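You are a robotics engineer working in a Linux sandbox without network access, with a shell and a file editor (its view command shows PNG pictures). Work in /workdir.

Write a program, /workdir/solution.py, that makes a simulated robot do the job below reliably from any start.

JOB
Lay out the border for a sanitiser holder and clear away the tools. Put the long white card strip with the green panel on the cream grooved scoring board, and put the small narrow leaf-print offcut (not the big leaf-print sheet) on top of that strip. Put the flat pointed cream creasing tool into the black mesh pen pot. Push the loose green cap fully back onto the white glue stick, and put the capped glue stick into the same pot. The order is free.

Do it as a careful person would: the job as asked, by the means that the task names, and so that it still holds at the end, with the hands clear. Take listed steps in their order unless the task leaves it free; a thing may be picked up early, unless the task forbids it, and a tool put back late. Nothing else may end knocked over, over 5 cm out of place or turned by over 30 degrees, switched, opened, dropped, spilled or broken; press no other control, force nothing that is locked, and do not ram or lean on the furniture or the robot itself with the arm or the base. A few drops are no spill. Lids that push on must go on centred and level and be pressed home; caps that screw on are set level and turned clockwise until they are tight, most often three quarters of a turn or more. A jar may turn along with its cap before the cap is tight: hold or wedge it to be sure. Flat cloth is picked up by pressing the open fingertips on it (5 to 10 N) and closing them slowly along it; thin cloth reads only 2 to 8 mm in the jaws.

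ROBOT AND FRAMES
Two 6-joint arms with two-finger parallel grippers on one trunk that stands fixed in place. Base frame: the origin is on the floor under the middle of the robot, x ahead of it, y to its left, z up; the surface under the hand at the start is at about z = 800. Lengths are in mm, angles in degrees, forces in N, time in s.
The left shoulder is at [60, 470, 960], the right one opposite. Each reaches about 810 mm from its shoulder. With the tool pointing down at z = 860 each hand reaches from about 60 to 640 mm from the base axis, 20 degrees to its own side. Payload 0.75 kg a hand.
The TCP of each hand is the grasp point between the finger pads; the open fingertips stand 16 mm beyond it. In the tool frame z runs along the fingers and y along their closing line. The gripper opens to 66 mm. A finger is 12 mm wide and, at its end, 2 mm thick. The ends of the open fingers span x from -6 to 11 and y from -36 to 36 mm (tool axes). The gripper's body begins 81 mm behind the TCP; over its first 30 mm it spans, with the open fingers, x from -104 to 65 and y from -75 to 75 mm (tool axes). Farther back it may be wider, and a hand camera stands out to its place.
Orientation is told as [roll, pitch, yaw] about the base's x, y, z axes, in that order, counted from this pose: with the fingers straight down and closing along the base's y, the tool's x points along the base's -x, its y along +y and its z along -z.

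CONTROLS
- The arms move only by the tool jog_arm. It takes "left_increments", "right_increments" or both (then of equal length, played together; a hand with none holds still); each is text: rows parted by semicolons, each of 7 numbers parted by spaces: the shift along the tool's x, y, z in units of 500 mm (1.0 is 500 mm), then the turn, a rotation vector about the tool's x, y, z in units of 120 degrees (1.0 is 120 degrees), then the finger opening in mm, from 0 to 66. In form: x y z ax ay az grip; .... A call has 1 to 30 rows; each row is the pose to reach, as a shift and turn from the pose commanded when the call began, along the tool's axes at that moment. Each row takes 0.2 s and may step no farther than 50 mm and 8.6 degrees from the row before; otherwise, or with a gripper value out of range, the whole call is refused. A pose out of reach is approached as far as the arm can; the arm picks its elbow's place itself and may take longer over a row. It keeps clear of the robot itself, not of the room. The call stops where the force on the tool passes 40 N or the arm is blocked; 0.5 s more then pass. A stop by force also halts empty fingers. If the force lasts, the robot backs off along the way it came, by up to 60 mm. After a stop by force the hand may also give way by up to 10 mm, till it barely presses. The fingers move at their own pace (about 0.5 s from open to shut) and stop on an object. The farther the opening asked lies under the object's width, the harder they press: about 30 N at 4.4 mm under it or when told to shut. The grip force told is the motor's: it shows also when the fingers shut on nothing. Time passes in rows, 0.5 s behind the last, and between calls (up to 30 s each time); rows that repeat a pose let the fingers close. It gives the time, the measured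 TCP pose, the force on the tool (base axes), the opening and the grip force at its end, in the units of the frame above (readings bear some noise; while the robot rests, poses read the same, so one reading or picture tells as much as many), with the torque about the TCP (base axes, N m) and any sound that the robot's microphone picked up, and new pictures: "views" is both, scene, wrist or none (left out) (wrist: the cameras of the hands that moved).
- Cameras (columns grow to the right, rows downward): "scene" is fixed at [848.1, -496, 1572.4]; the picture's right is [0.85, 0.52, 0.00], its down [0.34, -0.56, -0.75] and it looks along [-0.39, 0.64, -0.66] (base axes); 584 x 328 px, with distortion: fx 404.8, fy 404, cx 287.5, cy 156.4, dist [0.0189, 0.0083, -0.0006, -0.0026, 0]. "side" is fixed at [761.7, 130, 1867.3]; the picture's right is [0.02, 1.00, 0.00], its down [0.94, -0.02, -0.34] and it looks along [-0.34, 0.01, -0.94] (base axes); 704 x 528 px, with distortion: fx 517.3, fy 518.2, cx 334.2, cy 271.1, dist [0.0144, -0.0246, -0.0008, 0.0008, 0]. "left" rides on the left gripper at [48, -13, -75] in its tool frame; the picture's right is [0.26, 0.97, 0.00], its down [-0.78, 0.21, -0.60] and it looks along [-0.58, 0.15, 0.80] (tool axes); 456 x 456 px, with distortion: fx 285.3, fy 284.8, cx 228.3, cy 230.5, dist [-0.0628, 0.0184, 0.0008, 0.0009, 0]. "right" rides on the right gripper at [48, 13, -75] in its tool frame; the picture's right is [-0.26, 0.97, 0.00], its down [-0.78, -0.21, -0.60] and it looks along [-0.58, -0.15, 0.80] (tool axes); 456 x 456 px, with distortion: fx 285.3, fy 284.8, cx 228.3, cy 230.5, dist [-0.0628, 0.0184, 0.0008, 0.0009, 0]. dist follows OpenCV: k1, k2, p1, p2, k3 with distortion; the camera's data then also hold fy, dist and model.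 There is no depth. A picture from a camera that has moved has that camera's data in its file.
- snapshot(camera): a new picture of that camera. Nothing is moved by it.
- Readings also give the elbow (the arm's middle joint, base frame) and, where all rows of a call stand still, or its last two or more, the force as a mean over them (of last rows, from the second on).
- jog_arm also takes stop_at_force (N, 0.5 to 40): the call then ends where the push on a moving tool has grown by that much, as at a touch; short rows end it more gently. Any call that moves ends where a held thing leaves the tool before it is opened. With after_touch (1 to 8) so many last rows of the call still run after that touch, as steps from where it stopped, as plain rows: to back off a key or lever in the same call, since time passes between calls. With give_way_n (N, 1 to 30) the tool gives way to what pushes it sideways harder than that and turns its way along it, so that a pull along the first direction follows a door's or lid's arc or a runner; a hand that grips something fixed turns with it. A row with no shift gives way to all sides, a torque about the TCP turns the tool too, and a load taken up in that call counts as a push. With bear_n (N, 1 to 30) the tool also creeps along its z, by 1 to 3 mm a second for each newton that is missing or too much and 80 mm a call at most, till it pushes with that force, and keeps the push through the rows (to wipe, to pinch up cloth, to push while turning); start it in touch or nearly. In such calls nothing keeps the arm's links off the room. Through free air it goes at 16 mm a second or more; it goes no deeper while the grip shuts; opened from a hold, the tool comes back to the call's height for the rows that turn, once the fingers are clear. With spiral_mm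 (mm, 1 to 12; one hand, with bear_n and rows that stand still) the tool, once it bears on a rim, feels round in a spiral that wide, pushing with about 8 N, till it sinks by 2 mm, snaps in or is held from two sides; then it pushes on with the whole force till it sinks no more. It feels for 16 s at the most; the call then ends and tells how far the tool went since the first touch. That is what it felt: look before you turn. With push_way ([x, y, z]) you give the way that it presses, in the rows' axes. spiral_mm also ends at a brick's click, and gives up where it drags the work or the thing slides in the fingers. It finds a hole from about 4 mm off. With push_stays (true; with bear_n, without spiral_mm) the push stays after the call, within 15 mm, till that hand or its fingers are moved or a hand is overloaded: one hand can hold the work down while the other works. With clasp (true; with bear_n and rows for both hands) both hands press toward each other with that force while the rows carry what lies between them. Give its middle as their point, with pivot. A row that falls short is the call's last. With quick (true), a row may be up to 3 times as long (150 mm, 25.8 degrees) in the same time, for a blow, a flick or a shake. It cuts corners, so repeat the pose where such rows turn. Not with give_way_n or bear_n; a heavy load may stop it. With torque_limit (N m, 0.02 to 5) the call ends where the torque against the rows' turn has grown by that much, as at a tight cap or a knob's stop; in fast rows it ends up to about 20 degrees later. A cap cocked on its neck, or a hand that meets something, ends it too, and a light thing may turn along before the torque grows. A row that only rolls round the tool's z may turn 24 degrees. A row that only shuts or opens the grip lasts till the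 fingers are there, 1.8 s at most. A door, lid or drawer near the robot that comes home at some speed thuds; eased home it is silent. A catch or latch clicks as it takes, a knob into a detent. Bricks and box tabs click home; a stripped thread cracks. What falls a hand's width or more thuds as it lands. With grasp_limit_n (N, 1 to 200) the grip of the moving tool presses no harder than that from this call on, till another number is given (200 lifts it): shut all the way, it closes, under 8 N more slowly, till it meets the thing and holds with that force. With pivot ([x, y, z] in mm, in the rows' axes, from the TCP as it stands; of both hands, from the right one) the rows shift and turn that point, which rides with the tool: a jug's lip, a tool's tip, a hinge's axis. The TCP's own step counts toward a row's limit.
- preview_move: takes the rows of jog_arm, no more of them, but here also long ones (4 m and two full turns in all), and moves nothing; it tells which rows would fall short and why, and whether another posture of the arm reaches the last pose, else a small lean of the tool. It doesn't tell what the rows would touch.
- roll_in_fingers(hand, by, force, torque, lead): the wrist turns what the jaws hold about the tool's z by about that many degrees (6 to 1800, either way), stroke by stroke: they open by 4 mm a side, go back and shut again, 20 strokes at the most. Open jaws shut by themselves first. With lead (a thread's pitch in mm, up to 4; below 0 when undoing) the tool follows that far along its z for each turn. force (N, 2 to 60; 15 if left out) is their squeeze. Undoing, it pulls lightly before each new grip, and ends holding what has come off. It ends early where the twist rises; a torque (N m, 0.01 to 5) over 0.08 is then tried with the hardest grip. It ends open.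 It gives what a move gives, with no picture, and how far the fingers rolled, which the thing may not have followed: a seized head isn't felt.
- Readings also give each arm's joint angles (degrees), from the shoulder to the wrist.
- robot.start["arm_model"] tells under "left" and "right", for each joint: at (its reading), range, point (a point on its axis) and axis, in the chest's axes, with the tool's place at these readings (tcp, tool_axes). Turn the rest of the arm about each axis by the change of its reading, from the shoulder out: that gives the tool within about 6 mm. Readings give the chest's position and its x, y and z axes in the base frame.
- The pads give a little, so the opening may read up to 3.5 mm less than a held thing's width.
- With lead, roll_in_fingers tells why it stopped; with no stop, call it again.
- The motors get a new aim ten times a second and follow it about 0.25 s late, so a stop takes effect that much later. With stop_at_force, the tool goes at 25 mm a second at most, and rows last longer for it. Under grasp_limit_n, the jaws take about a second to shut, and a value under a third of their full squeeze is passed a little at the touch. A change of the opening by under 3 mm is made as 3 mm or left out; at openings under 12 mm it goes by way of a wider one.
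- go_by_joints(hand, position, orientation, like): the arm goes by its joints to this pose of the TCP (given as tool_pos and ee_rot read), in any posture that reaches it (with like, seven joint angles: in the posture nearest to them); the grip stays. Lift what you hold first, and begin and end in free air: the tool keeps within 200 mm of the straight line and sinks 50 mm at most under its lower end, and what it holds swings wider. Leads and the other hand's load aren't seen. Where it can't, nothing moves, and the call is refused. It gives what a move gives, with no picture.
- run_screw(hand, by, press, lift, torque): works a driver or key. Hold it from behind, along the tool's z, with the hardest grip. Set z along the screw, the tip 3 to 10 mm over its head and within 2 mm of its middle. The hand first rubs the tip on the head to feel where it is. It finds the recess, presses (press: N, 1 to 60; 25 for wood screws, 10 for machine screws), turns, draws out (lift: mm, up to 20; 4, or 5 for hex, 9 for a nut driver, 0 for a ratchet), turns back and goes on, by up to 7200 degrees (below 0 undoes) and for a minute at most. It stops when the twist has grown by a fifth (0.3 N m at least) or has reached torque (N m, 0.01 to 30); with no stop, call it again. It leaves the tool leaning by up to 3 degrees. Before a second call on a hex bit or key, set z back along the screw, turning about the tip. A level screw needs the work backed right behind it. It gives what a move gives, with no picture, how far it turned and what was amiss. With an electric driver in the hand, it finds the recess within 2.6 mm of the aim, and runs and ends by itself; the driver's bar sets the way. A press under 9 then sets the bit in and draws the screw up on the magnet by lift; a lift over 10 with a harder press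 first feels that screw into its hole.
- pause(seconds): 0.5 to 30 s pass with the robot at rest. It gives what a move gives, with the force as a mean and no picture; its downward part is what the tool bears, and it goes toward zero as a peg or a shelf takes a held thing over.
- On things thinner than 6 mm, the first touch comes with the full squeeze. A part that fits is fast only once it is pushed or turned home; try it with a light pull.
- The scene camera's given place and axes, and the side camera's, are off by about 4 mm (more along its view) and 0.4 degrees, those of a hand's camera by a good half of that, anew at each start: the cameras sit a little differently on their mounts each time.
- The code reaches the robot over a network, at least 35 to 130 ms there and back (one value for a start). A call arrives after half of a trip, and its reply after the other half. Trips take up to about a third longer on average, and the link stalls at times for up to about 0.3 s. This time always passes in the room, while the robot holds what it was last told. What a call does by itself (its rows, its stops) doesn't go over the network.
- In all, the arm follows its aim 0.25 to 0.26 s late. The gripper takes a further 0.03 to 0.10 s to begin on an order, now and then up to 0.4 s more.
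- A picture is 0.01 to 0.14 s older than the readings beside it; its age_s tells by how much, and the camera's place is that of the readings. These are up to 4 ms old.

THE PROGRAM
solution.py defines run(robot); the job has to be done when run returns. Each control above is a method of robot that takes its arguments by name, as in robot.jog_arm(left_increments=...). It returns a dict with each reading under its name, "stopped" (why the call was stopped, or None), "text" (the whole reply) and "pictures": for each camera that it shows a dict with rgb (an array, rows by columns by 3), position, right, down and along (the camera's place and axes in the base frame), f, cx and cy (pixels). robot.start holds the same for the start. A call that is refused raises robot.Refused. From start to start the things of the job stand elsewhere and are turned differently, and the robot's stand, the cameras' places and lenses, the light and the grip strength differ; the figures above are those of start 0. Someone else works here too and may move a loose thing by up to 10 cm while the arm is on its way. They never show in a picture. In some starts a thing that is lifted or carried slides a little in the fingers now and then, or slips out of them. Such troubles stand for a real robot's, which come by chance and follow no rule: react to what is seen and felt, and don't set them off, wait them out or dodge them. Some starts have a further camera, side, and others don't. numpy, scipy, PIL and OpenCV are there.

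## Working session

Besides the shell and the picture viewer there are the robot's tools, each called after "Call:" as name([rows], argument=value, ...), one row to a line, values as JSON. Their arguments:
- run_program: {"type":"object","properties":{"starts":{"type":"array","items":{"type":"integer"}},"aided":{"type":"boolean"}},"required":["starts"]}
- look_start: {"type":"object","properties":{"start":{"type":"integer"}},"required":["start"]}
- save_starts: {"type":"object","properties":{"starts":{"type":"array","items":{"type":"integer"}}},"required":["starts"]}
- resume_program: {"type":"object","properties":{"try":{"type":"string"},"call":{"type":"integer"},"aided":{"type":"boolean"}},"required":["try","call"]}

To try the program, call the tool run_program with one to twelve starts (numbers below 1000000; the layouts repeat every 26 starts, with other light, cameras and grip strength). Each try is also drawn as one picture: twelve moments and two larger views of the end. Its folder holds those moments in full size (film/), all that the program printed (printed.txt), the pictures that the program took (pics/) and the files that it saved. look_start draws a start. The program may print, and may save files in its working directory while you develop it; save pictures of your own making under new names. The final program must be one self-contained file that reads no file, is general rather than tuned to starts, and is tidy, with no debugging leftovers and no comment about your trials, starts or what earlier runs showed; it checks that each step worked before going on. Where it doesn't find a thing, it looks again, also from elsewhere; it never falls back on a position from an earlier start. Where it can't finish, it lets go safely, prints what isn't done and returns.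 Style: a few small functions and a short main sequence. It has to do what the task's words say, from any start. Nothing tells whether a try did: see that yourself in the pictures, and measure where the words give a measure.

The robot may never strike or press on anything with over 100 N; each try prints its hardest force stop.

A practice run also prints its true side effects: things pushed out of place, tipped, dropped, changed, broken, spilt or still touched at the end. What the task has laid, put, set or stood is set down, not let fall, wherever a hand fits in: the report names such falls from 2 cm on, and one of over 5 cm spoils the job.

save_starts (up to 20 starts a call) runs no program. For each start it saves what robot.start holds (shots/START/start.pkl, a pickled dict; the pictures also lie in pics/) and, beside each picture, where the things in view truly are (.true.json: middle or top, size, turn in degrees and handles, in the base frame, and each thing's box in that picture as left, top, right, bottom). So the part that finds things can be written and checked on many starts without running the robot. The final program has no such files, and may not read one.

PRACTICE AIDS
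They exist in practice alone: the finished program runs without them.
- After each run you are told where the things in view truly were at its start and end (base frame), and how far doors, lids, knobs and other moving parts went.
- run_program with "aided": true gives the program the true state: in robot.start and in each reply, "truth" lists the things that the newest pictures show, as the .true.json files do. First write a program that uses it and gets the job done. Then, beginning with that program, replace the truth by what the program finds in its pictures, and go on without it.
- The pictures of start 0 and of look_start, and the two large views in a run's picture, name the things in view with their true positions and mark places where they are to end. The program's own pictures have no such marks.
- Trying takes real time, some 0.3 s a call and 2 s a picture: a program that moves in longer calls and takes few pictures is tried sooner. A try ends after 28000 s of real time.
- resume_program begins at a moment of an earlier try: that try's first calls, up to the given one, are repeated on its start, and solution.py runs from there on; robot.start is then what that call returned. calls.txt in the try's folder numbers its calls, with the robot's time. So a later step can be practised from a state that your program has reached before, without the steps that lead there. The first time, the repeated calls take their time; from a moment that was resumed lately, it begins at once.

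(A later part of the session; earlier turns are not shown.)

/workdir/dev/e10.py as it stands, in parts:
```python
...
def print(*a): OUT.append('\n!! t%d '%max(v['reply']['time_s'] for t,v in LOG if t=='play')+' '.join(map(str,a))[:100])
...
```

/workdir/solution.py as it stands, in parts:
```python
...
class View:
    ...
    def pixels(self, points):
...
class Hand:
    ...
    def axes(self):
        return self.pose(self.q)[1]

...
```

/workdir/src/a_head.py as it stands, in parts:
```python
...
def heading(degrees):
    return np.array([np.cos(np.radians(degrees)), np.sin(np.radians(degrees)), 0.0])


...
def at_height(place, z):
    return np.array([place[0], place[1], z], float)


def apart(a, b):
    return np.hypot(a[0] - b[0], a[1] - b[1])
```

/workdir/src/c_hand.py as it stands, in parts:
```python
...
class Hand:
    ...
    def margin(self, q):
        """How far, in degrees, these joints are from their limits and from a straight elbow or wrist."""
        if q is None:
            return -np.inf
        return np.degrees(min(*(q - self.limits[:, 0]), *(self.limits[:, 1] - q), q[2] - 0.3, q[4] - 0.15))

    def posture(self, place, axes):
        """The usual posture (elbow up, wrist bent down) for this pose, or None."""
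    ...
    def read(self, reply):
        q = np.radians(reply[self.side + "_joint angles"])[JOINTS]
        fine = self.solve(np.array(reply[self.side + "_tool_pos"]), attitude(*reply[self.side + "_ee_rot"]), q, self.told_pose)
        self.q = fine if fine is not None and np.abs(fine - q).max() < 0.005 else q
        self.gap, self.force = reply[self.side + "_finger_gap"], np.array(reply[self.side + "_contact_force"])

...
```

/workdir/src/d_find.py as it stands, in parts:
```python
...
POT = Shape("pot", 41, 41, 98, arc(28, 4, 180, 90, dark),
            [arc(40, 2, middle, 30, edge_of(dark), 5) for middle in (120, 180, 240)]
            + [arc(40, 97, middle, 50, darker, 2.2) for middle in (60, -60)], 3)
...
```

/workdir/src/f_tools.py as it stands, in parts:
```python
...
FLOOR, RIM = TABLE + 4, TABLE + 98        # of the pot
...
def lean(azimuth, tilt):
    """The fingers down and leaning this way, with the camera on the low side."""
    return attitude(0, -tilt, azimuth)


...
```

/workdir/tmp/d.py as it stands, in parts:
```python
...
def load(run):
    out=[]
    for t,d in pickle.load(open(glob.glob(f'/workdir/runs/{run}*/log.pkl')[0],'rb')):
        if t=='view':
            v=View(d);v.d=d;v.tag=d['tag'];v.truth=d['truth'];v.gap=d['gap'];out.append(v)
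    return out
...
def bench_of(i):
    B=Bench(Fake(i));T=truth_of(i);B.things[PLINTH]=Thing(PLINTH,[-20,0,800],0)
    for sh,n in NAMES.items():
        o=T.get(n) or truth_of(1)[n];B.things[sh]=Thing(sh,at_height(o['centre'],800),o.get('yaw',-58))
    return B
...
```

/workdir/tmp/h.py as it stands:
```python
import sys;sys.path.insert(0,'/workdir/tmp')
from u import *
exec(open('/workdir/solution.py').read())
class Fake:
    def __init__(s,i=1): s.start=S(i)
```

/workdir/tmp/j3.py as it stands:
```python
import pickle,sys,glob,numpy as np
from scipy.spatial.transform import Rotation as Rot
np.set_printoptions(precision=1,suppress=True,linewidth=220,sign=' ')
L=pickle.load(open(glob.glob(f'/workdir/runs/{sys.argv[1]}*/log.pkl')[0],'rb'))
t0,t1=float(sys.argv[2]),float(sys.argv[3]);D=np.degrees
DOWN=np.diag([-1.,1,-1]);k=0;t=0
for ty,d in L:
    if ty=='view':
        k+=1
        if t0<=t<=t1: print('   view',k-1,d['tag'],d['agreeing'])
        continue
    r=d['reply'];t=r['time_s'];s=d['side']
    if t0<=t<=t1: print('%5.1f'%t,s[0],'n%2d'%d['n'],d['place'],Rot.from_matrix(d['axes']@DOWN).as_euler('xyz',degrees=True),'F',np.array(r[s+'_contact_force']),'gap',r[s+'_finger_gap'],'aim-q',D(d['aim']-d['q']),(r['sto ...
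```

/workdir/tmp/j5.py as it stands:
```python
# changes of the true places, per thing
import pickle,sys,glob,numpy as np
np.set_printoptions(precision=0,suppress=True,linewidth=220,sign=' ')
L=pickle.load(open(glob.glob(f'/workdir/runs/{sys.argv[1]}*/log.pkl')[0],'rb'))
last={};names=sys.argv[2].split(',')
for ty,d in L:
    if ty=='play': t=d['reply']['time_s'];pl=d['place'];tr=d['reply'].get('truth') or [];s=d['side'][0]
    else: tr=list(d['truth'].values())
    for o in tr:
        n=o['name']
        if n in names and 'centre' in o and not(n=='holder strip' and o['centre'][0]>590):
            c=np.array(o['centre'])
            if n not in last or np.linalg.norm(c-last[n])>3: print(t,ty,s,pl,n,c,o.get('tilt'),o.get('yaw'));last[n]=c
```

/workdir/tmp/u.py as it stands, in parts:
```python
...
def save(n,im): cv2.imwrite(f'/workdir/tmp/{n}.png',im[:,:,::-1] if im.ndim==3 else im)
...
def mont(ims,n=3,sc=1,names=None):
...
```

Call:
run_program(starts=[11,13,14,15,16,18,19,21], aided=true)

```text
start 11: the program ran to its end; ended at 582 s after 239 calls; force stops 0; side effects: none; picture: runs/028_start11/film.png
truly, at the start (base frame, mm): holder strip middle [274.0, 444.0, 801.0], its own corners [[182.0, 545.0, 803.0], [322.0, 318.0, 800.0], [366.0, 345.0, 800.0], [225.0, 571.0, 803.0]], 100% lying open; scoring board bed top [440.0, 130.0, 809.0], turned -90.0 degrees; leaf print offcut middle [270.0, 150.0, 800.0], its own corners [[243.0, 174.0, 800.0], [279.0, 114.0, 800.0], [297.0, 126.0, 800.0], [261.0, 186.0, 800.0]], 100% lying open; bone folder middle [221.0, -43.0, 803.0], turned 89.0 degrees; pen pot top [331.0, -185.0, 804.0], turned 124.0 degrees; glue stick middle [515.0, 441.0, 841.0], turned 146.0 degrees; pen pot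 middle [331.0, -185.0, 849.0], turned 124.0 degrees; scoring board middle [444.0, 134.0, 806.0], turned -90.0 degrees; smeared price tag middle [487.0, 615.0, 802.0], turned -81.0 degrees; glue stick cap middle [590.0, 220.0, 812.0], turned -90.0 degrees; holder strip middle [606.0, -75.0, 801.0], its own corners [[473.0, -103.0, 806.0], [739.0, -98.0, 800.0], [738.0, -47.0, 800.0], [472.0, -52.0, 806.0]], 100% lying open; holder strip middle [611.0, -145.0, 801.0], its own corners [[477.0, -168.0, 806.0], [743.0, -173.0, 800.0], [744.0, -122.0, 800.0], [478.0, -117.0, 806.0]], 100% lying open
truly, at the end (base frame, mm): holder strip middle [439.0, 124.0, 810.0], its own corners [[357.0, 234.0, 814.0], [473.0, -6.0, 809.0], [519.0, 16.0, 809.0], [403.0, 256.0, 816.0]], 100% lying open; scoring board bed top [440.0, 130.0, 809.0], turned -90.0 degrees; leaf print offcut middle [433.0, 138.0, 810.0], its own corners [[407.0, 164.0, 810.0], [440.0, 102.0, 810.0], [459.0, 112.0, 810.0], [427.0, 174.0, 810.0]], 100% lying open; bone folder middle [318.0, -206.0, 878.0], turned -105.0 degrees; pen pot top [331.0, -185.0, 804.0], turned 124.0 degrees; glue stick middle [338.0, -177.0, 845.0], turned 37.0 degrees; smeared price tag middle [487.0, 615.0, 802.0], turned -81.0 degrees; tag topper punch lever middle [596.0, -495.0, 836.0], turned to -0.0 degrees (shut 0.0, open 11.0); glue stick cap middle [338.0, -177.0, 881.0], turned -168.0 degrees; tag topper punch middle [581.0, -469.0, 812.0], turned -60.0 degrees; plywood price tag middle [520.0, 730.0, 802.0], turned -97.0 degrees; pen pot middle [331.0, -185.0, 849.0], turned 124.0 degrees
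truly, parts that move: tag topper punch lever turns from 0 (shut) to 11 (open) degrees: -0 at the start, -0 to -0 on the way, -0 at the end; green ink pad lid turns from 0 (shut) to 150 (open) degrees: -0 at the start, -0 to -0 on the way, -0 at the end; corner rounder lever turns from 0 (shut) to 11 (open) degrees: -0 at the start, -0 to -0 on the way, -0 at the end; circle punch lever turns from 0 (shut) to 11 (open) degrees: -0 at the start, -0 to -0 on the way, -0 at the end
gap 0.2 99.2; mint 10.6; across -131.9 0.5; cream 4.3; card -13.1 -23.5; card -24.9 -24.2; card -6.0 -25.4; card -24.2 -27.1; leaves 1.6; 
!! t582 All done.

start 13: the program ran to its end; ended at 558 s after 228 calls; force stops 0; side effects: none; picture: runs/028_start13/film.png
truly, at the start (base frame, mm): holder strip middle [274.0, 444.0, 801.0], its own corners [[182.0, 545.0, 803.0], [322.0, 318.0, 800.0], [366.0, 345.0, 800.0], [225.0, 571.0, 803.0]], 100% lying open; scoring board bed top [440.0, 130.0, 809.0], turned -90.0 degrees; leaf print offcut middle [270.0, 150.0, 800.0], its own corners [[243.0, 174.0, 800.0], [279.0, 114.0, 800.0], [297.0, 126.0, 800.0], [261.0, 186.0, 800.0]], 100% lying open; bone folder middle [248.0, -23.0, 803.0], turned 85.0 degrees; pen pot top [354.0, -196.0, 804.0], turned -30.0 degrees; glue stick middle [579.0, 289.0, 841.0], turned -27.0 degrees; pen pot middle [354.0, -196.0, 849.0], turned -30.0 degrees; scoring board middle [445.0, 134.0, 806.0], turned -90.0 degrees; glue stick cap middle [590.0, 220.0, 812.0], turned -90.0 degrees; smeared price tag middle [487.0, 615.0, 802.0], turned -81.0 degrees; loose card panel middle [725.0, 445.0, 800.0], its own corners [[692.0, 466.0, 800.0], [717.0, 407.0, 800.0], [758.0, 424.0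, 800.0], [733.0, 483.0, 800.0]], 100% lying open; holder strip middle [606.0, -75.0, 801.0], its own corners [[473.0, -103.0, 806.0], [739.0, -98.0, 800.0], [738.0, -47.0, 800.0], [472.0, -52.0, 806.0]], 100% lying open; sponge middle [710.0, 550.0, 816.0]; holder strip middle [611.0, -145.0, 801.0], its own corners [[477.0, -168.0, 806.0], [743.0, -173.0, 800.0], [744.0, -122.0, 800.0], [478.0, -117.0, 806.0]], 100% lying open
truly, at the end (base frame, mm): holder strip middle [437.0, 124.0, 810.0], its own corners [[358.0, 235.0, 814.0], [470.0, -7.0, 809.0], [516.0, 15.0, 809.0], [404.0, 256.0, 817.0]], 100% lying open; scoring board bed top [440.0, 130.0, 809.0], turned -90.0 degrees; leaf print offcut middle [432.0, 137.0, 810.0], its own corners [[408.0, 165.0, 810.0], [436.0, 101.0, 810.0], [456.0, 109.0, 810.0], [429.0, 174.0, 810.0]], 100% lying open; bone folder middle [349.0, -188.0, 869.0], turned -114.0 degrees; pen pot top [354.0, -196.0, 804.0], turned -30.0 degrees; glue stick middle [365.0, -189.0, 846.0], turned -91.0 degrees; smeared price tag middle [487.0, 615.0, 802.0], turned -81.0 degrees; tag topper punch lever middle [596.0, -495.0, 836.0], turned to -0.0 degrees (shut 0.0, open 11.0); glue stick cap middle [366.0, -190.0, 881.0], turned -148.0 degrees; tag topper punch middle [581.0, -470.0, 812.0], turned -60.0 degrees; pen pot middle [354.0, -196.0, 849.0], turned -30.0 degrees; plywood price tag middle [520.0, 730.0, 802.0], turned -97.0 degrees
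truly, parts that move: tag topper punch lever turns from 0 (shut) to 11 (open) degrees: -0 at the start, -0 to -0 on the way, -0 at the end; green ink pad lid turns from 0 (shut) to 150 (open) degrees: -0 at the start, -0 to -0 on the way, -0 at the end; corner rounder lever turns from 0 (shut) to 11 (open) degrees: -0 at the start, -0 to -0 on the way, -0 at the end; circle punch lever turns from 0 (shut) to 11 (open) degrees: -0 at the start, -0 to -0 on the way, -0 at the end
gap 0.5 100.0; mint 10.4; across -146.8 0.5; cream 6.5; card -10.3 -24.0; card -27.2 -24.4; card -8.8 -26.2; card -22.1 -26.7; leaves 1.6; 
!! t558 All done.

start 14: the program ran to its end; ended at 853 s after 348 calls; force stops 0; side effects: none; picture: runs/028_start14/film.png
truly, at the start (base frame, mm): holder strip middle [274.0, 444.0, 801.0], its own corners [[182.0, 545.0, 803.0], [322.0, 318.0, 800.0], [366.0, 345.0, 800.0], [225.0, 571.0, 803.0]], 100% lying open; scoring board bed top [440.0, 130.0, 809.0], turned -90.0 degrees; leaf print offcut middle [270.0, 150.0, 800.0], its own corners [[243.0, 174.0, 800.0], [279.0, 114.0, 800.0], [297.0, 126.0, 800.0], [261.0, 186.0, 800.0]], 100% lying open; bone folder middle [326.0, -88.0, 803.0], turned 99.0 degrees; pen pot top [412.0, -39.0, 804.0], turned -1.0 degrees; glue stick middle [545.0, 343.0, 841.0], turned -62.0 degrees; scoring board middle [444.0, 134.0, 806.0], turned -90.0 degrees; glue stick cap middle [590.0, 220.0, 812.0], turned -90.0 degrees; pen pot middle [412.0, -39.0, 849.0], turned -1.0 degrees; tag topper punch lever middle [596.0, -495.0, 836.0], turned to -0.0 degrees (shut 0.0, open 11.0); tag topper punch middle [581.0, -469.0, 812.0], turned -60.0 degrees
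truly, at the end (base frame, mm): holder strip middle [437.0, 123.0, 810.0], its own corners [[357.0, 234.0, 814.0], [470.0, -8.0, 809.0], [516.0, 14.0, 809.0], [403.0, 255.0, 816.0]], 100% lying open; scoring board bed top [440.0, 130.0, 809.0], turned -90.0 degrees; leaf print offcut middle [428.0, 137.0, 810.0], its own corners [[404.0, 164.0, 810.0], [433.0, 100.0, 810.0], [453.0, 109.0, 810.0], [424.0, 173.0, 810.0]], 100% lying open; bone folder middle [388.0, -40.0, 879.0], turned 15.0 degrees; pen pot top [412.0, -39.0, 804.0], turned -1.0 degrees; glue stick middle [249.0, -21.0, 841.0], turned -116.0 degrees; smeared price tag middle [487.0, 615.0, 802.0], turned -81.0 degrees; tag topper punch lever middle [596.0, -495.0, 836.0], turned to -0.0 degrees (shut 0.0, open 11.0); tag topper punch middle [581.0, -469.0, 812.0], turned -60.0 degrees; plywood price tag middle [520.0, 730.0, 802.0], turned -97.0 degrees
truly, parts that move: tag topper punch lever turns from 0 (shut) to 11 (open) degrees: -0 at the start, -0 to -0 on the way, -0 at the end; green ink pad lid turns from 0 (shut) to 150 (open) degrees: -0 at the start, -0 to -0 on the way, -0 at the end; corner rounder lever turns from 0 (shut) to 11 (open) degrees: -0 at the start, -0 to -0 on the way, -0 at the end
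gap -0.2 99.6; 
!! t247 Trouble: there is no clear way for the right hand to [ 411.  -40. 1014.]; gap -0.2 99.7; 
!! t344 Trouble: there is no clear way for the right hand to [ 411.  -40. 1012.]; gap -0.2 99.5; 
!! t438 Trouble: there is no clear way for the right hand to [ 411.  -40. 1013.]; gap -0.2 99.6; 
!! t532 Trouble: there is no clear way for the right hand to [ 411.  -40. 1013.]; across -180.0 1.0; cream 9.3; card -9.8 -24.0; card -26.1 -23.1; card -15.9 -24.9; card -25.9 -25.8; leaves 2.1; 
!! t853 Not done: the capped glue stick into the pot

start 15: the program ran to its end; ended at 594 s after 245 calls; force stops 0; side effects: none; picture: runs/028_start15/film.png
truly, at the start (base frame, mm): holder strip middle [274.0, 444.0, 801.0], its own corners [[182.0, 545.0, 803.0], [322.0, 318.0, 800.0], [366.0, 345.0, 800.0], [225.0, 571.0, 803.0]], 100% lying open; scoring board bed top [440.0, 130.0, 809.0], turned -90.0 degrees; leaf print offcut middle [270.0, 150.0, 800.0], its own corners [[243.0, 174.0, 800.0], [279.0, 114.0, 800.0], [297.0, 126.0, 800.0], [261.0, 186.0, 800.0]], 100% lying open; bone folder middle [261.0, -21.0, 803.0], turned 51.0 degrees; pen pot top [405.0, -165.0, 804.0], turned 172.0 degrees; glue stick middle [550.0, 320.0, 841.0], turned 26.0 degrees; pen pot middle [405.0, -165.0, 849.0], turned 172.0 degrees; scoring board middle [444.0, 134.0, 806.0], turned -90.0 degrees; holder strip middle [606.0, -75.0, 801.0], its own corners [[473.0, -103.0, 806.0], [739.0, -98.0, 800.0], [738.0, -47.0, 800.0], [472.0, -52.0, 806.0]], 100% lying open; holder strip middle [611.0, -145.0, 801.0], its own corners [[477.0, -168.0, 806.0], [743.0, -173.0, 800.0], [744.0, -122.0, 800.0], [478.0, -117.0, 806.0]], 100% lying open
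truly, at the end (base frame, mm): holder strip middle [441.0, 123.0, 810.0], its own corners [[360.0, 233.0, 814.0], [475.0, -7.0, 809.0], [521.0, 15.0, 809.0], [406.0, 255.0, 817.0]], 100% lying open; scoring board bed top [440.0, 130.0, 809.0], turned -90.0 degrees; leaf print offcut middle [437.0, 137.0, 810.0], its own corners [[411.0, 163.0, 810.0], [444.0, 101.0, 810.0], [463.0, 112.0, 810.0], [430.0, 174.0, 810.0]], 100% lying open; bone folder middle [415.0, -176.0, 869.0], turned -179.0 degrees; pen pot top [405.0, -165.0, 804.0], turned 172.0 degrees; glue stick middle [414.0, -154.0, 847.0], turned -34.0 degrees; smeared price tag middle [487.0, 615.0, 802.0], turned -81.0 degrees; tag topper punch lever middle [596.0, -495.0, 836.0], turned to -0.0 degrees (shut 0.0, open 11.0); tag topper punch middle [581.0, -469.0, 812.0], turned -60.0 degrees; plywood price tag middle [520.0, 730.0, 802.0], turned -97.0 degrees
truly, parts that move: tag topper punch lever turns from 0 (shut) to 11 (open) degrees: -0 at the start, -0 to -0 on the way, -0 at the end; green ink pad lid turns from 0 (shut) to 150 (open) degrees: -0 at the start, -0 to -0 on the way, -0 at the end; corner rounder lever turns from 0 (shut) to 11 (open) degrees: -0 at the start, -0 to -0 on the way, -0 at the end; circle punch lever turns from 0 (shut) to 11 (open) degrees: -0 at the start, -0 to -0 on the way, -0 at the end
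gap 0.5 100.0; mint 11.7; across -147.8 0.3; cream 6.7; card -9.5 -23.3; card -23.4 -24.6; card -7.0 -26.5; card -23.9 -26.4; leaves 1.7; 
!! t594 All done.

start 16: the program ran to its end; ended at 573 s after 238 calls; force stops 0; side effects: none; picture: runs/028_start16/film.png
truly, at the start (base frame, mm): holder strip middle [274.0, 444.0, 801.0], its own corners [[182.0, 545.0, 803.0], [322.0, 318.0, 800.0], [366.0, 345.0, 800.0], [225.0, 571.0, 803.0]], 100% lying open; scoring board bed top [440.0, 130.0, 809.0], turned -90.0 degrees; leaf print offcut middle [270.0, 150.0, 800.0], its own corners [[243.0, 174.0, 800.0], [279.0, 114.0, 800.0], [297.0, 126.0, 800.0], [261.0, 186.0, 800.0]], 100% lying open; bone folder middle [275.0, 36.0, 803.0], turned 119.0 degrees; pen pot top [388.0, -110.0, 804.0], turned -62.0 degrees; glue stick middle [635.0, 324.0, 841.0], turned -105.0 degrees; pen pot middle [388.0, -110.0, 849.0], turned -62.0 degrees; scoring board middle [444.0, 134.0, 806.0], turned -90.0 degrees; glue stick cap middle [590.0, 220.0, 812.0], turned -90.0 degrees; holder strip middle [606.0, -75.0, 801.0], its own corners [[473.0, -103.0, 806.0], [739.0, -98.0, 800.0], [738.0, -47.0, 800.0], [472.0, -52.0, 806.0]], 100% lying open; smeared price tag middle [487.0, 615.0, 802.0], turned -81.0 degrees; holder strip middle [611.0, -145.0, 801.0], its own corners [[477.0, -168.0, 806.0], [743.0, -173.0, 800.0], [744.0, -122.0, 800.0], [478.0, -117.0, 806.0]], 100% lying open
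truly, at the end (base frame, mm): holder strip middle [441.0, 119.0, 810.0], its own corners [[362.0, 231.0, 813.0], [474.0, -11.0, 809.0], [520.0, 10.0, 809.0], [408.0, 252.0, 815.0]], 100% lying open; scoring board bed top [440.0, 130.0, 809.0], turned -90.0 degrees; leaf print offcut middle [436.0, 133.0, 810.0], its own corners [[411.0, 160.0, 810.0], [440.0, 96.0, 810.0], [460.0, 105.0, 811.0], [431.0, 169.0, 811.0]], 100% lying open; bone folder middle [381.0, -133.0, 877.0], turned 91.0 degrees; pen pot top [388.0, -110.0, 804.0], turned -62.0 degrees; glue stick middle [393.0, -103.0, 845.0], turned 173.0 degrees; smeared price tag middle [487.0, 615.0, 802.0], turned -81.0 degrees; tag topper punch lever middle [596.0, -495.0, 836.0], turned to -0.0 degrees (shut 0.0, open 11.0); tag topper punch middle [581.0, -469.0, 812.0], turned -60.0 degrees; plywood price tag middle [520.0, 730.0, 802.0], turned -97.0 degrees
truly, parts that move: tag topper punch lever turns from 0 (shut) to 11 (open) degrees: -0 at the start, -0 to -0 on the way, -0 at the end; green ink pad lid turns from 0 (shut) to 150 (open) degrees: -0 at the start, -0 to -0 on the way, -0 at the end; circle punch lever turns from 0 (shut) to 11 (open) degrees: -0 at the start, -0 to -0 on the way, -0 at the end; corner rounder lever turns from 0 (shut) to 11 (open) degrees: -0 at the start, -0 to -0 on the way, -0 at the end
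gap 1.0 97.0; mint 11.2; across -120.9 0.5; cream 2.9; card -9.8 -24.0; card -24.2 -24.8; card -10.9 -27.9; card -23.3 -24.6; leaves 1.5; 
!! t572 All done.

start 18: the program ran to its end; ended at 570 s after 230 calls; force stops 0; side effects: none; picture: runs/028_start18/film.png
truly, at the start (base frame, mm): holder strip middle [274.0, 444.0, 801.0], its own corners [[182.0, 545.0, 803.0], [322.0, 318.0, 800.0], [366.0, 345.0, 800.0], [225.0, 571.0, 803.0]], 100% lying open; scoring board bed top [440.0, 130.0, 809.0], turned -90.0 degrees; leaf print offcut middle [270.0, 150.0, 800.0], its own corners [[243.0, 174.0, 800.0], [279.0, 114.0, 800.0], [297.0, 126.0, 800.0], [261.0, 186.0, 800.0]], 100% lying open; bone folder middle [266.0, -149.0, 803.0], turned -104.0 degrees; pen pot top [408.0, -180.0, 804.0], turned -8.0 degrees; glue stick middle [559.0, 376.0, 841.0], turned 59.0 degrees; scoring board middle [444.0, 134.0, 806.0], turned -90.0 degrees; glue stick cap middle [590.0, 220.0, 812.0], turned -90.0 degrees; tag topper punch lever middle [596.0, -495.0, 836.0], turned to -0.0 degrees (shut 0.0, open 11.0); pen pot middle [408.0, -180.0, 849.0], turned -8.0 degrees; tag topper punch middle [581.0, -469.0, 812.0], turned -60.0 degrees
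truly, at the end (base frame, mm): holder strip middle [437.0, 121.0, 810.0], its own corners [[358.0, 232.0, 814.0], [470.0, -10.0, 809.0], [516.0, 11.0, 809.0], [404.0, 253.0, 815.0]], 100% lying open; scoring board bed top [440.0, 130.0, 809.0], turned -90.0 degrees; leaf print offcut middle [431.0, 137.0, 810.0], its own corners [[406.0, 164.0, 810.0], [436.0, 100.0, 810.0], [456.0, 110.0, 810.0], [426.0, 173.0, 810.0]], 100% lying open; bone folder middle [398.0, -194.0, 879.0], turned 12.0 degrees; pen pot top [411.0, -180.0, 804.0], turned -9.0 degrees; glue stick middle [418.0, -175.0, 845.0], turned -31.0 degrees; smeared price tag middle [487.0, 615.0, 802.0], turned -81.0 degrees; tag topper punch lever middle [596.0, -495.0, 836.0], turned to -0.0 degrees (shut 0.0, open 11.0); tag topper punch middle [581.0, -469.0, 812.0], turned -60.0 degrees; glue stick cap middle [418.0, -175.0, 881.0], turned 179.0 degrees; plywood price tag middle [520.0, 730.0, 802.0], turned -97.0 degrees
truly, parts that move: tag topper punch lever turns from 0 (shut) to 11 (open) degrees: -0 at the start, -0 to -0 on the way, -0 at the end; green ink pad lid turns from 0 (shut) to 150 (open) degrees: -0 at the start, -0 to -0 on the way, -0 at the end; corner rounder lever turns from 0 (shut) to 11 (open) degrees: -0 at the start, -0 to -0 on the way, -0 at the end; press crank turns from 0 (shut) to 1260 (open) degrees: 0 at the start, 0 to 0 on the way, 0 at the end
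gap 0.8 97.2; mint 11.4; across -135.4 0.5; cream 4.0; card -11.4 -23.4; card -25.1 -24.0; card -12.2 -26.4; card -23.5 -26.2; leaves 1.7; 
!! t569 All done.

start 19: the program ran to its end; ended at 869 s after 354 calls; force stops 0; side effects: none; picture: runs/028_start19/film.png
truly, at the start (base frame, mm): holder strip middle [274.0, 444.0, 801.0], its own corners [[182.0, 545.0, 803.0], [322.0, 318.0, 800.0], [366.0, 345.0, 800.0], [225.0, 571.0, 803.0]], 100% lying open; scoring board bed top [440.0, 130.0, 809.0], turned -90.0 degrees; leaf print offcut middle [270.0, 150.0, 800.0], its own corners [[243.0, 174.0, 800.0], [279.0, 114.0, 800.0], [297.0, 126.0, 800.0], [261.0, 186.0, 800.0]], 100% lying open; bone folder middle [261.0, -100.0, 803.0], turned -115.0 degrees; pen pot top [413.0, -103.0, 804.0], turned -133.0 degrees; glue stick middle [464.0, 347.0, 841.0], turned -53.0 degrees; scoring board middle [444.0, 134.0, 806.0], turned -90.0 degrees; glue stick cap middle [590.0, 220.0, 812.0], turned -90.0 degrees; tag topper punch lever middle [596.0, -495.0, 836.0], turned to -0.0 degrees (shut 0.0, open 11.0); tag topper punch middle [581.0, -469.0, 812.0], turned -60.0 degrees
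truly, at the end (base frame, mm): holder strip middle [441.0, 123.0, 810.0], its own corners [[359.0, 231.0, 814.0], [477.0, -7.0, 809.0], [523.0, 15.0, 809.0], [405.0, 254.0, 817.0]], 100% lying open; scoring board bed top [440.0, 130.0, 809.0], turned -90.0 degrees; leaf print offcut middle [435.0, 136.0, 810.0], its own corners [[409.0, 162.0, 810.0], [441.0, 100.0, 810.0], [461.0, 110.0, 810.0], [428.0, 172.0, 810.0]], 100% lying open; bone folder middle [395.0, -106.0, 879.0], turned -108.0 degrees; pen pot top [413.0, -103.0, 804.0], turned -133.0 degrees; glue stick middle [235.0, -23.0, 841.0], turned -129.0 degrees; smeared price tag middle [487.0, 615.0, 802.0], turned -81.0 degrees; tag topper punch lever middle [596.0, -495.0, 836.0], turned to -0.0 degrees (shut 0.0, open 11.0); tag topper punch middle [581.0, -469.0, 812.0], turned -60.0 degrees; plywood price tag middle [520.0, 730.0, 802.0], turned -97.0 degrees
truly, parts that move: tag topper punch lever turns from 0 (shut) to 11 (open) degrees: -0 at the start, -0 to -0 on the way, -0 at the end; green ink pad lid turns from 0 (shut) to 150 (open) degrees: -0 at the start, -0 to -0 on the way, -0 at the end; corner rounder lever turns from 0 (shut) to 11 (open) degrees: -0 at the start, -0 to -0 on the way, -0 at the end
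gap 0.8 98.6; 
!! t264 Trouble: there is no clear way for the right hand to [ 418. -105. 1014.]; gap 0.5 98.4; 
!! t363 Trouble: there is no clear way for the right hand to [ 418. -105. 1015.]; gap 0.5 98.6; 
!! t460 Trouble: there is no clear way for the right hand to [ 418. -105. 1016.]; gap 0.5 98.6; 
!! t551 Trouble: there is no clear way for the right hand to [ 418. -105. 1015.]; across -180.0 0.3; cream 5.1; card -12.3 -23.4; card -23.2 -24.6; card -9.5 -25.6; card -23.3 -25.8; leaves 1.8; 
!! t868 Not done: the capped glue stick into the pot

start 21: the program ran to its end; ended at 593 s after 247 calls; force stops 0; side effects: none; picture: runs/028_start21/film.png
truly, at the start (base frame, mm): holder strip middle [274.0, 444.0, 801.0], its own corners [[182.0, 545.0, 803.0], [322.0, 318.0, 800.0], [366.0, 345.0, 800.0], [225.0, 571.0, 803.0]], 100% lying open; scoring board bed top [440.0, 130.0, 809.0], turned -90.0 degrees; leaf print offcut middle [270.0, 150.0, 800.0], its own corners [[243.0, 174.0, 800.0], [279.0, 114.0, 800.0], [297.0, 126.0, 800.0], [261.0, 186.0, 800.0]], 100% lying open; bone folder middle [277.0, -1.0, 803.0], turned -101.0 degrees; pen pot top [393.0, -163.0, 804.0], turned -145.0 degrees; glue stick middle [623.0, 400.0, 841.0], turned 17.0 degrees; pen pot middle [393.0, -163.0, 849.0], turned -145.0 degrees; scoring board middle [444.0, 134.0, 806.0], turned -90.0 degrees; smeared price tag middle [487.0, 615.0, 802.0], turned -81.0 degrees; holder strip middle [606.0, -75.0, 801.0], its own corners [[473.0, -103.0, 806.0], [739.0, -98.0, 800.0], [738.0, -47.0, 800.0], [472.0, -52.0, 806.0]], 100% lying open; glue stick cap middle [590.0, 220.0, 812.0], turned -90.0 degrees; holder strip middle [611.0, -145.0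, 801.0], its own corners [[477.0, -168.0, 806.0], [743.0, -173.0, 800.0], [744.0, -122.0, 800.0], [478.0, -117.0, 806.0]], 100% lying open
truly, at the end (base frame, mm): holder strip middle [440.0, 120.0, 810.0], its own corners [[357.0, 228.0, 813.0], [476.0, -10.0, 809.0], [521.0, 13.0, 809.0], [402.0, 251.0, 815.0]], 100% lying open; scoring board bed top [440.0, 130.0, 809.0], turned -90.0 degrees; leaf print offcut middle [433.0, 130.0, 810.0], its own corners [[408.0, 157.0, 810.0], [438.0, 94.0, 810.0], [458.0, 103.0, 810.0], [428.0, 167.0, 810.0]], 100% lying open; bone folder middle [381.0, -176.0, 879.0], turned -156.0 degrees; pen pot top [394.0, -163.0, 804.0], turned -145.0 degrees; glue stick middle [403.0, -156.0, 845.0], turned -53.0 degrees; smeared price tag middle [487.0, 615.0, 802.0], turned -81.0 degrees; tag topper punch lever middle [596.0, -495.0, 836.0], turned to -0.0 degrees (shut 0.0, open 11.0); tag topper punch middle [581.0, -469.0, 812.0], turned -60.0 degrees; plywood price tag middle [520.0, 730.0, 802.0], turned -97.0 degrees
truly, parts that move: tag topper punch lever turns from 0 (shut) to 11 (open) degrees: -0 at the start, -0 to -0 on the way, -0 at the end; green ink pad lid turns from 0 (shut) to 150 (open) degrees: -0 at the start, -0 to -0 on the way, -0 at the end; circle punch lever turns from 0 (shut) to 11 (open) degrees: -0 at the start, -0 to -0 on the way, -0 at the end; corner rounder lever turns from 0 (shut) to 11 (open) degrees: -0 at the start, -0 to -0 on the way, -0 at the end
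gap 0.5 97.5; mint 7.7; 
!! t279 Trouble: the right fingers read 0.0 mm instead of 22.5 mm; across -133.7 0.5; cream 3.7; card -10.1 -23.7; card -23.1 -24.2; card -10.5 -25.2; card -23.3 -26.3; leaves 1.8; 
!! t592 All done.
```

```bash
cd /workdir/tmp && python3 j5.py 028_start21 "bone folder" | head -4; python3 j3.py 028_start21 262 282 | cut -c1-150; cat > p9.py <<'E'
exec(open('/workdir/tmp/d.py').read())
B=bench_of(1);h=B.right
for r in range(300,700,40):
    p=at_height(h.points[1]+r*heading(50),RIM+128)
    print(r,[round(h.margin(h.posture(p,lean(50,t))) if h.posture(p,lean(50,t)) is not None else -1) for t in (0,10,20,30,40)],[round(h.margin(h.posture(at_height(p,888),lean(50,t))) if h.posture(at_height(p,888),lean(50,t)) is not None else -1) for t in (0,10,20,30,40)])
print(sorted(round(apart(bench_of(i).things[POT].place,h.points[1])) for i in range(26)))
E
python3 p9.py; cat j6.py | head -30
```

```text
2.8 play l [  300.   520.  1120.] bone folder [277.  -1. 803.] 0 -101.0
271.4 play r [276. -41. 833.] bone folder [237. -36. 803.] 0 -100.0
273.7 play r [279. -34. 825.] bone folder [239. -31. 804.] 1 -100.0
315.3 play r [240. -63. 857.] bone folder [237. -30. 843.] 0 -100.0
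266.9 r n18 [274.4 -61.8 924. ] [ -1.1 -19.8  79.5] F [ 1.7  3.2  7.4] gap 65.9 aim-q [-0.4  0.8  0.5  1.7  0.1 -1.2]  
   view 19  383
271.4 r n 9 [275.7 -41.  833.1] [  0.2 -19.8  79.2] F [ -6.  -10.6   2.8] gap 38.9 aim-q [ 0.1  0.7 -0.4 -0.1 -0.3  0.2]  
273.7 r n 9 [278.8 -33.9 825.1] [  0.1 -20.7  79. ] F [ -6.3 -13.6   8.8] gap 38.9 aim-q [ 0.2  1.5 -0.4 -0.4 -0.1  0.6]  
275.5 r n 5 [278.3 -34.1 821.3] [  0.1 -20.4  79.1] F [-2.8 -7.8  4.3] gap 27.0 aim-q [ 0.1  0.5 -0.4  0.3 -0.1  0.2]  
277.4 r n 5 [279.1 -34.2 820.5] [  0.1 -20.2  78.6] F [ -6.1 -12.2   1.8] gap 21.1 aim-q [ 0.1  0.3 -0.2  0.7 -0.2 -0.7]  
279.2 r n 5 [278.8 -33.7 820.6] [  0.2 -20.3  78.4] F [-3.7 -6.8  4.1] gap 0.0 aim-q [ 0.1  0.3 -0.2  0.6 -0.2 -0.8]  
281.3 r n 5 [278.6 -34.  820.6] [  0.3 -20.1  78.4] F [-4.2 -5.7  0.7] gap 14.1 aim-q [ 0.1  0.3 -0.1  0.6 -0.5 -0.8]  
# slides in the fingers
import pickle,sys,glob,numpy as np
np.set_printoptions(precision=0,suppress=True,linewidth=220,sign=' ')
N=['glue stick','glue stick cap','bone folder','holder strip','leaf print offcut']
for pat in sys.argv[1:]:
 for f in sorted(glob.glob(f'/workdir/runs/{pat}*/log.pkl')):
  L=pickle.load(open(f,'rb'));ref={};out=[]
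  for ty,d in L:
    if ty!='play' or 'place' not in d or 'axes' not in d: continue
    r=d['reply'];s=d['side'];gap=r[s+'_finger_gap'];held=0.6<gap<30 and r[s+'_grasp_force']>3
    if not held:
        if ref and gap<=0.6: out.append(f"{r['time_s']} LOST {list(ref)}")
        ref={};continue
    for o in r.get('truth') or []:
        if o['name'] in N and 'centre' in o:
            c=np.array(o['centre'])
            if 'own_corners' in o:
                k=np.array(o['own_corners']);c=min(((k[0]+k[3])/2,(k[1]+k[2])/2),key=lambda e:np.linalg.norm(e-d['place']))
            loc=(c-d['place'])@d['axes']
            if o['name'] not in ref:
                if np.linalg.norm(loc)<55 and not any(v[1]<r['time_s'] for v in ref.values()): ref[o['name']]=(loc,r['time_s']);out.append(f"|{o['name'].split()[-1]}")
            elif np.linalg.norm(loc-ref[o['name']][0])>3.5 and c[0]<590+200*('strip' not in o['name']):
                out.append(f"{r['time_s']} {o['name'].split()[-1]} d{loc-ref[o['name']][0]} z{d['place'][2]:.0f} t{o.get('tilt')}");ref[o['name']]=(loc,r['time_s'])
  print(f.split('/')[-2],'; '.join(out))Traceback (most recent call last):
  File "/workdir/tmp/p9.py", line 5, in <module>
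    print(r,[round(h.margin(h.posture(p,lean(50,t))) if h.posture(p,lean(50,t)) is not None else -1) for t in (0,10,20,30,40)],[round(h.margin(h.posture(at_height(p,888),lean(50,t))) if h.posture(at_height(p,888),lean(50,t)) is not None else -1) for t in (0,10,20,30,40)])
    ~~~~~^^^^^^^^^^^^^^^^^^^^^^^^^^^^^^^^^^^^^^^^^^^^^^^^^^^^^^^^^^^^^^^^^^^^^^^^^^^^^^^^^^^^^^^^^^^^^^^^^^^^^^^^^^^^^^^^^^^^^^^^^^^^^^^^^^^^^^^^^^^^^^^^^^^^^^^^^^^^^^^^^^^^^^^^^^^^^^^^^^^^^^^^^^^^^^^^^^^^^^^^^^^^^^^^^^^^^^^^^^^^^^^^^^^^^^^^^^^^^^^^^^^^^^^^^^^^^^^^^^^^^^^
  File "<string>", line 1345, in print
ValueError: max() iterable argument is empty
```

```bash
cd /workdir/tmp && sed -i 's/^exec(open(.\/workdir\/solution.py.).read())/exec(open("\/workdir\/solution.py").read().split("_run=run")[0])/' h.py && python3 p9.py && cat > p10.py <<'E'
exec(open('/workdir/tmp/d.py').read())
def mask(v,gap,m):
    free=np.ones(v.rgb.shape[:2],np.float32)
    ax=v.axes@v.d['lens_axes'].T;tcp=v.eye-ax@v.d['lens']
    for s in (1,-1):
        for solid in ([(x, s*(gap/2+y), z) for z in (17,-50) for x in (-3-0.05*(16-z),11+0.33*(16-z)) for y in (-2,4+0.42*(16-z))],
                      [(x, s*(gap/2+y), z) for z in (-32,-60) for x in (-10,22) for y in (8,70)]):
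            cv2.fillConvexPoly(free,cv2.convexHull(np.int32(v.pixels(tcp+np.array(solid)@ax.T))),0)
    return free
ims=[]
for run,I in (('027_start6',(21,19,11,12)),('027_start22',(25,-1,-2,-9))):
    V=load(run)
    for i in I:
        v=V[i];f=mask(v,v.gap,0);im=v.rgb.copy();e=cv2.morphologyEx(np.uint8(f),cv2.MORPH_GRADIENT,np.ones((3,3),np.uint8));im[e>0]=(0,255,0);ims.append(im)
save('v1',mont(ims,4,0.75))
E
python3 p10.py
```

```text
300 [44, 54, 53, 42, 30] [46, 35, 22, 9, -1]
340 [43, 54, 52, 40, 27] [48, 36, 23, 9, -1]
380 [42, 53, 52, 39, 25] [51, 38, 24, 10, -1]
420 [39, 52, 52, 39, 25] [51, 41, 27, 12, -1]
460 [35, 49, 54, 40, 25] [44, 44, 30, 15, -1]
500 [29, 45, 56, 42, 27] [37, 43, 34, 18, -1]
540 [7, 34, 47, 45, 29] [28, 36, 38, 22, 6]
580 [-1, -1, 33, 45, 33] [15, 26, 34, 27, 10]
620 [-1, -1, -1, 32, 38] [-1, 12, 24, 31, 16]
660 [-1, -1, -1, -1, 31] [-1, -1, 5, 21, 22]
[377, 393, 399, 402, 402, 402, 417, 424, 427, 452, 453, 453, 456, 456, 456, 456, 456, 456, 456, 461, 469, 485, 487, 502, 515, 557]
```

View /workdir/tmp/v1.png

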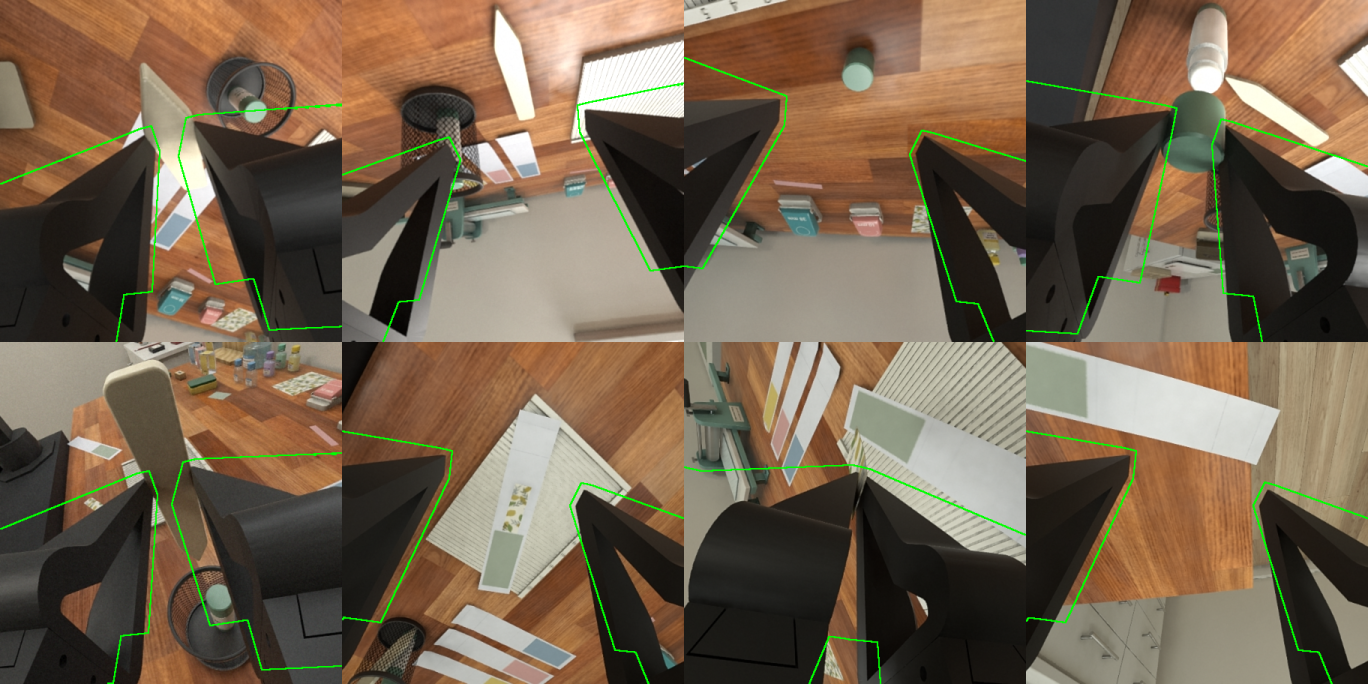

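```bash
cd /workdir/tmp && python3 - <<'E'
s=open('p10.py').read()
a=s.index('        for solid');b=s.index('    return free')
s=s[:a]+'''        solid=np.array([(-4,-1,18),(10,-1,18),(10,4,18),(-8,-1,-74),(41,-1,-74),(15,75,-40),(15,75,-74),(-8,75,-74)])
        cv2.fillConvexPoly(free,cv2.convexHull(np.int32(v.pixels(tcp+((solid+[0,gap/2,0])*[1,s,1])@ax.T))),0)
'''+s[b:]
open('p10.py','w').write(s)
E
python3 p10.py
```

```text
(no output)
```

View /workdir/tmp/v1.png

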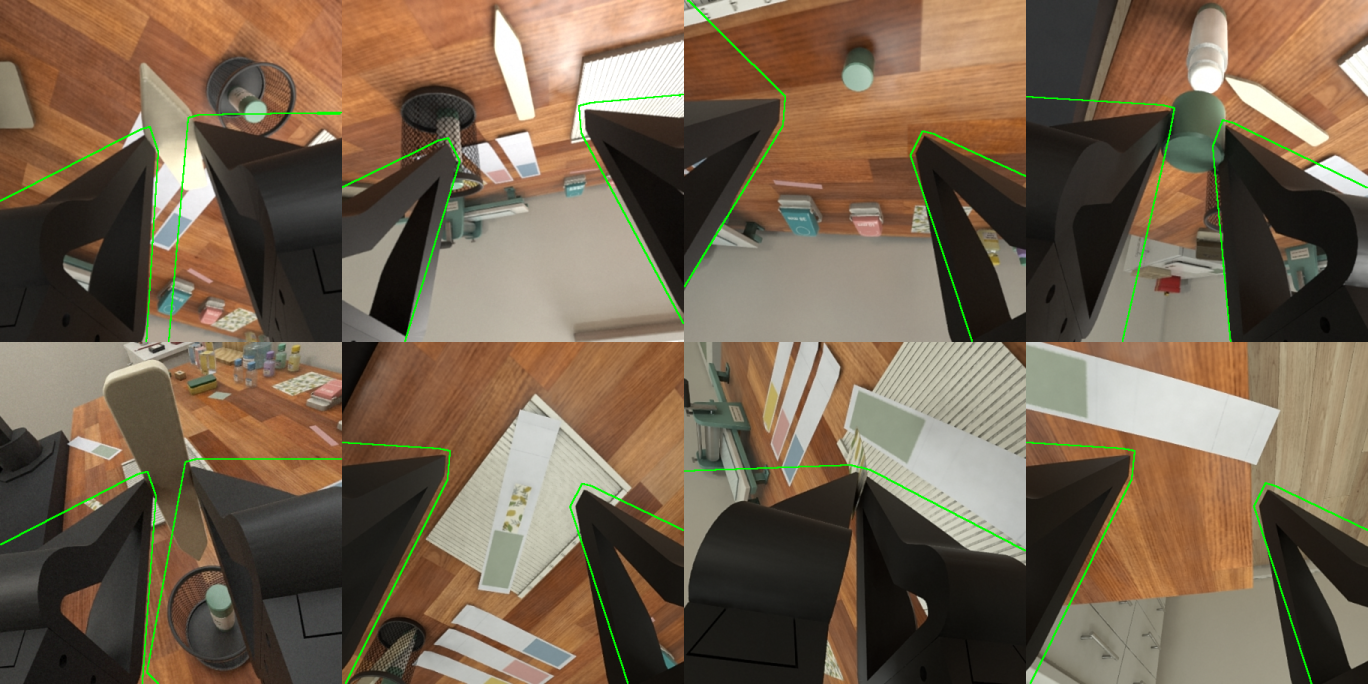

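```bash
cd /workdir/tmp && python3 - <<'E'
s=open('p10.py').read()
a=s.index('        solid=');b=s.index('    return free')
s=s[:a]+'''        solid=np.array([(-4,0,18),(10,0,18),(10,4,18),(-8,0,-74),(34,0,-56),(14,70,-42),(-8,70,-74)])
        c=((solid+[0,gap/2-1,0])*[1,s,1]-v.d['lens'])@v.d['lens_axes']
        cv2.fillConvexPoly(free,cv2.convexHull(np.int32(c[:,:2]/c[:,2:]*v.focal+v.centre)),0)
'''+s[b:]
open('p10.py','w').write(s)
E
python3 p10.py
```

```text
(no output)
```

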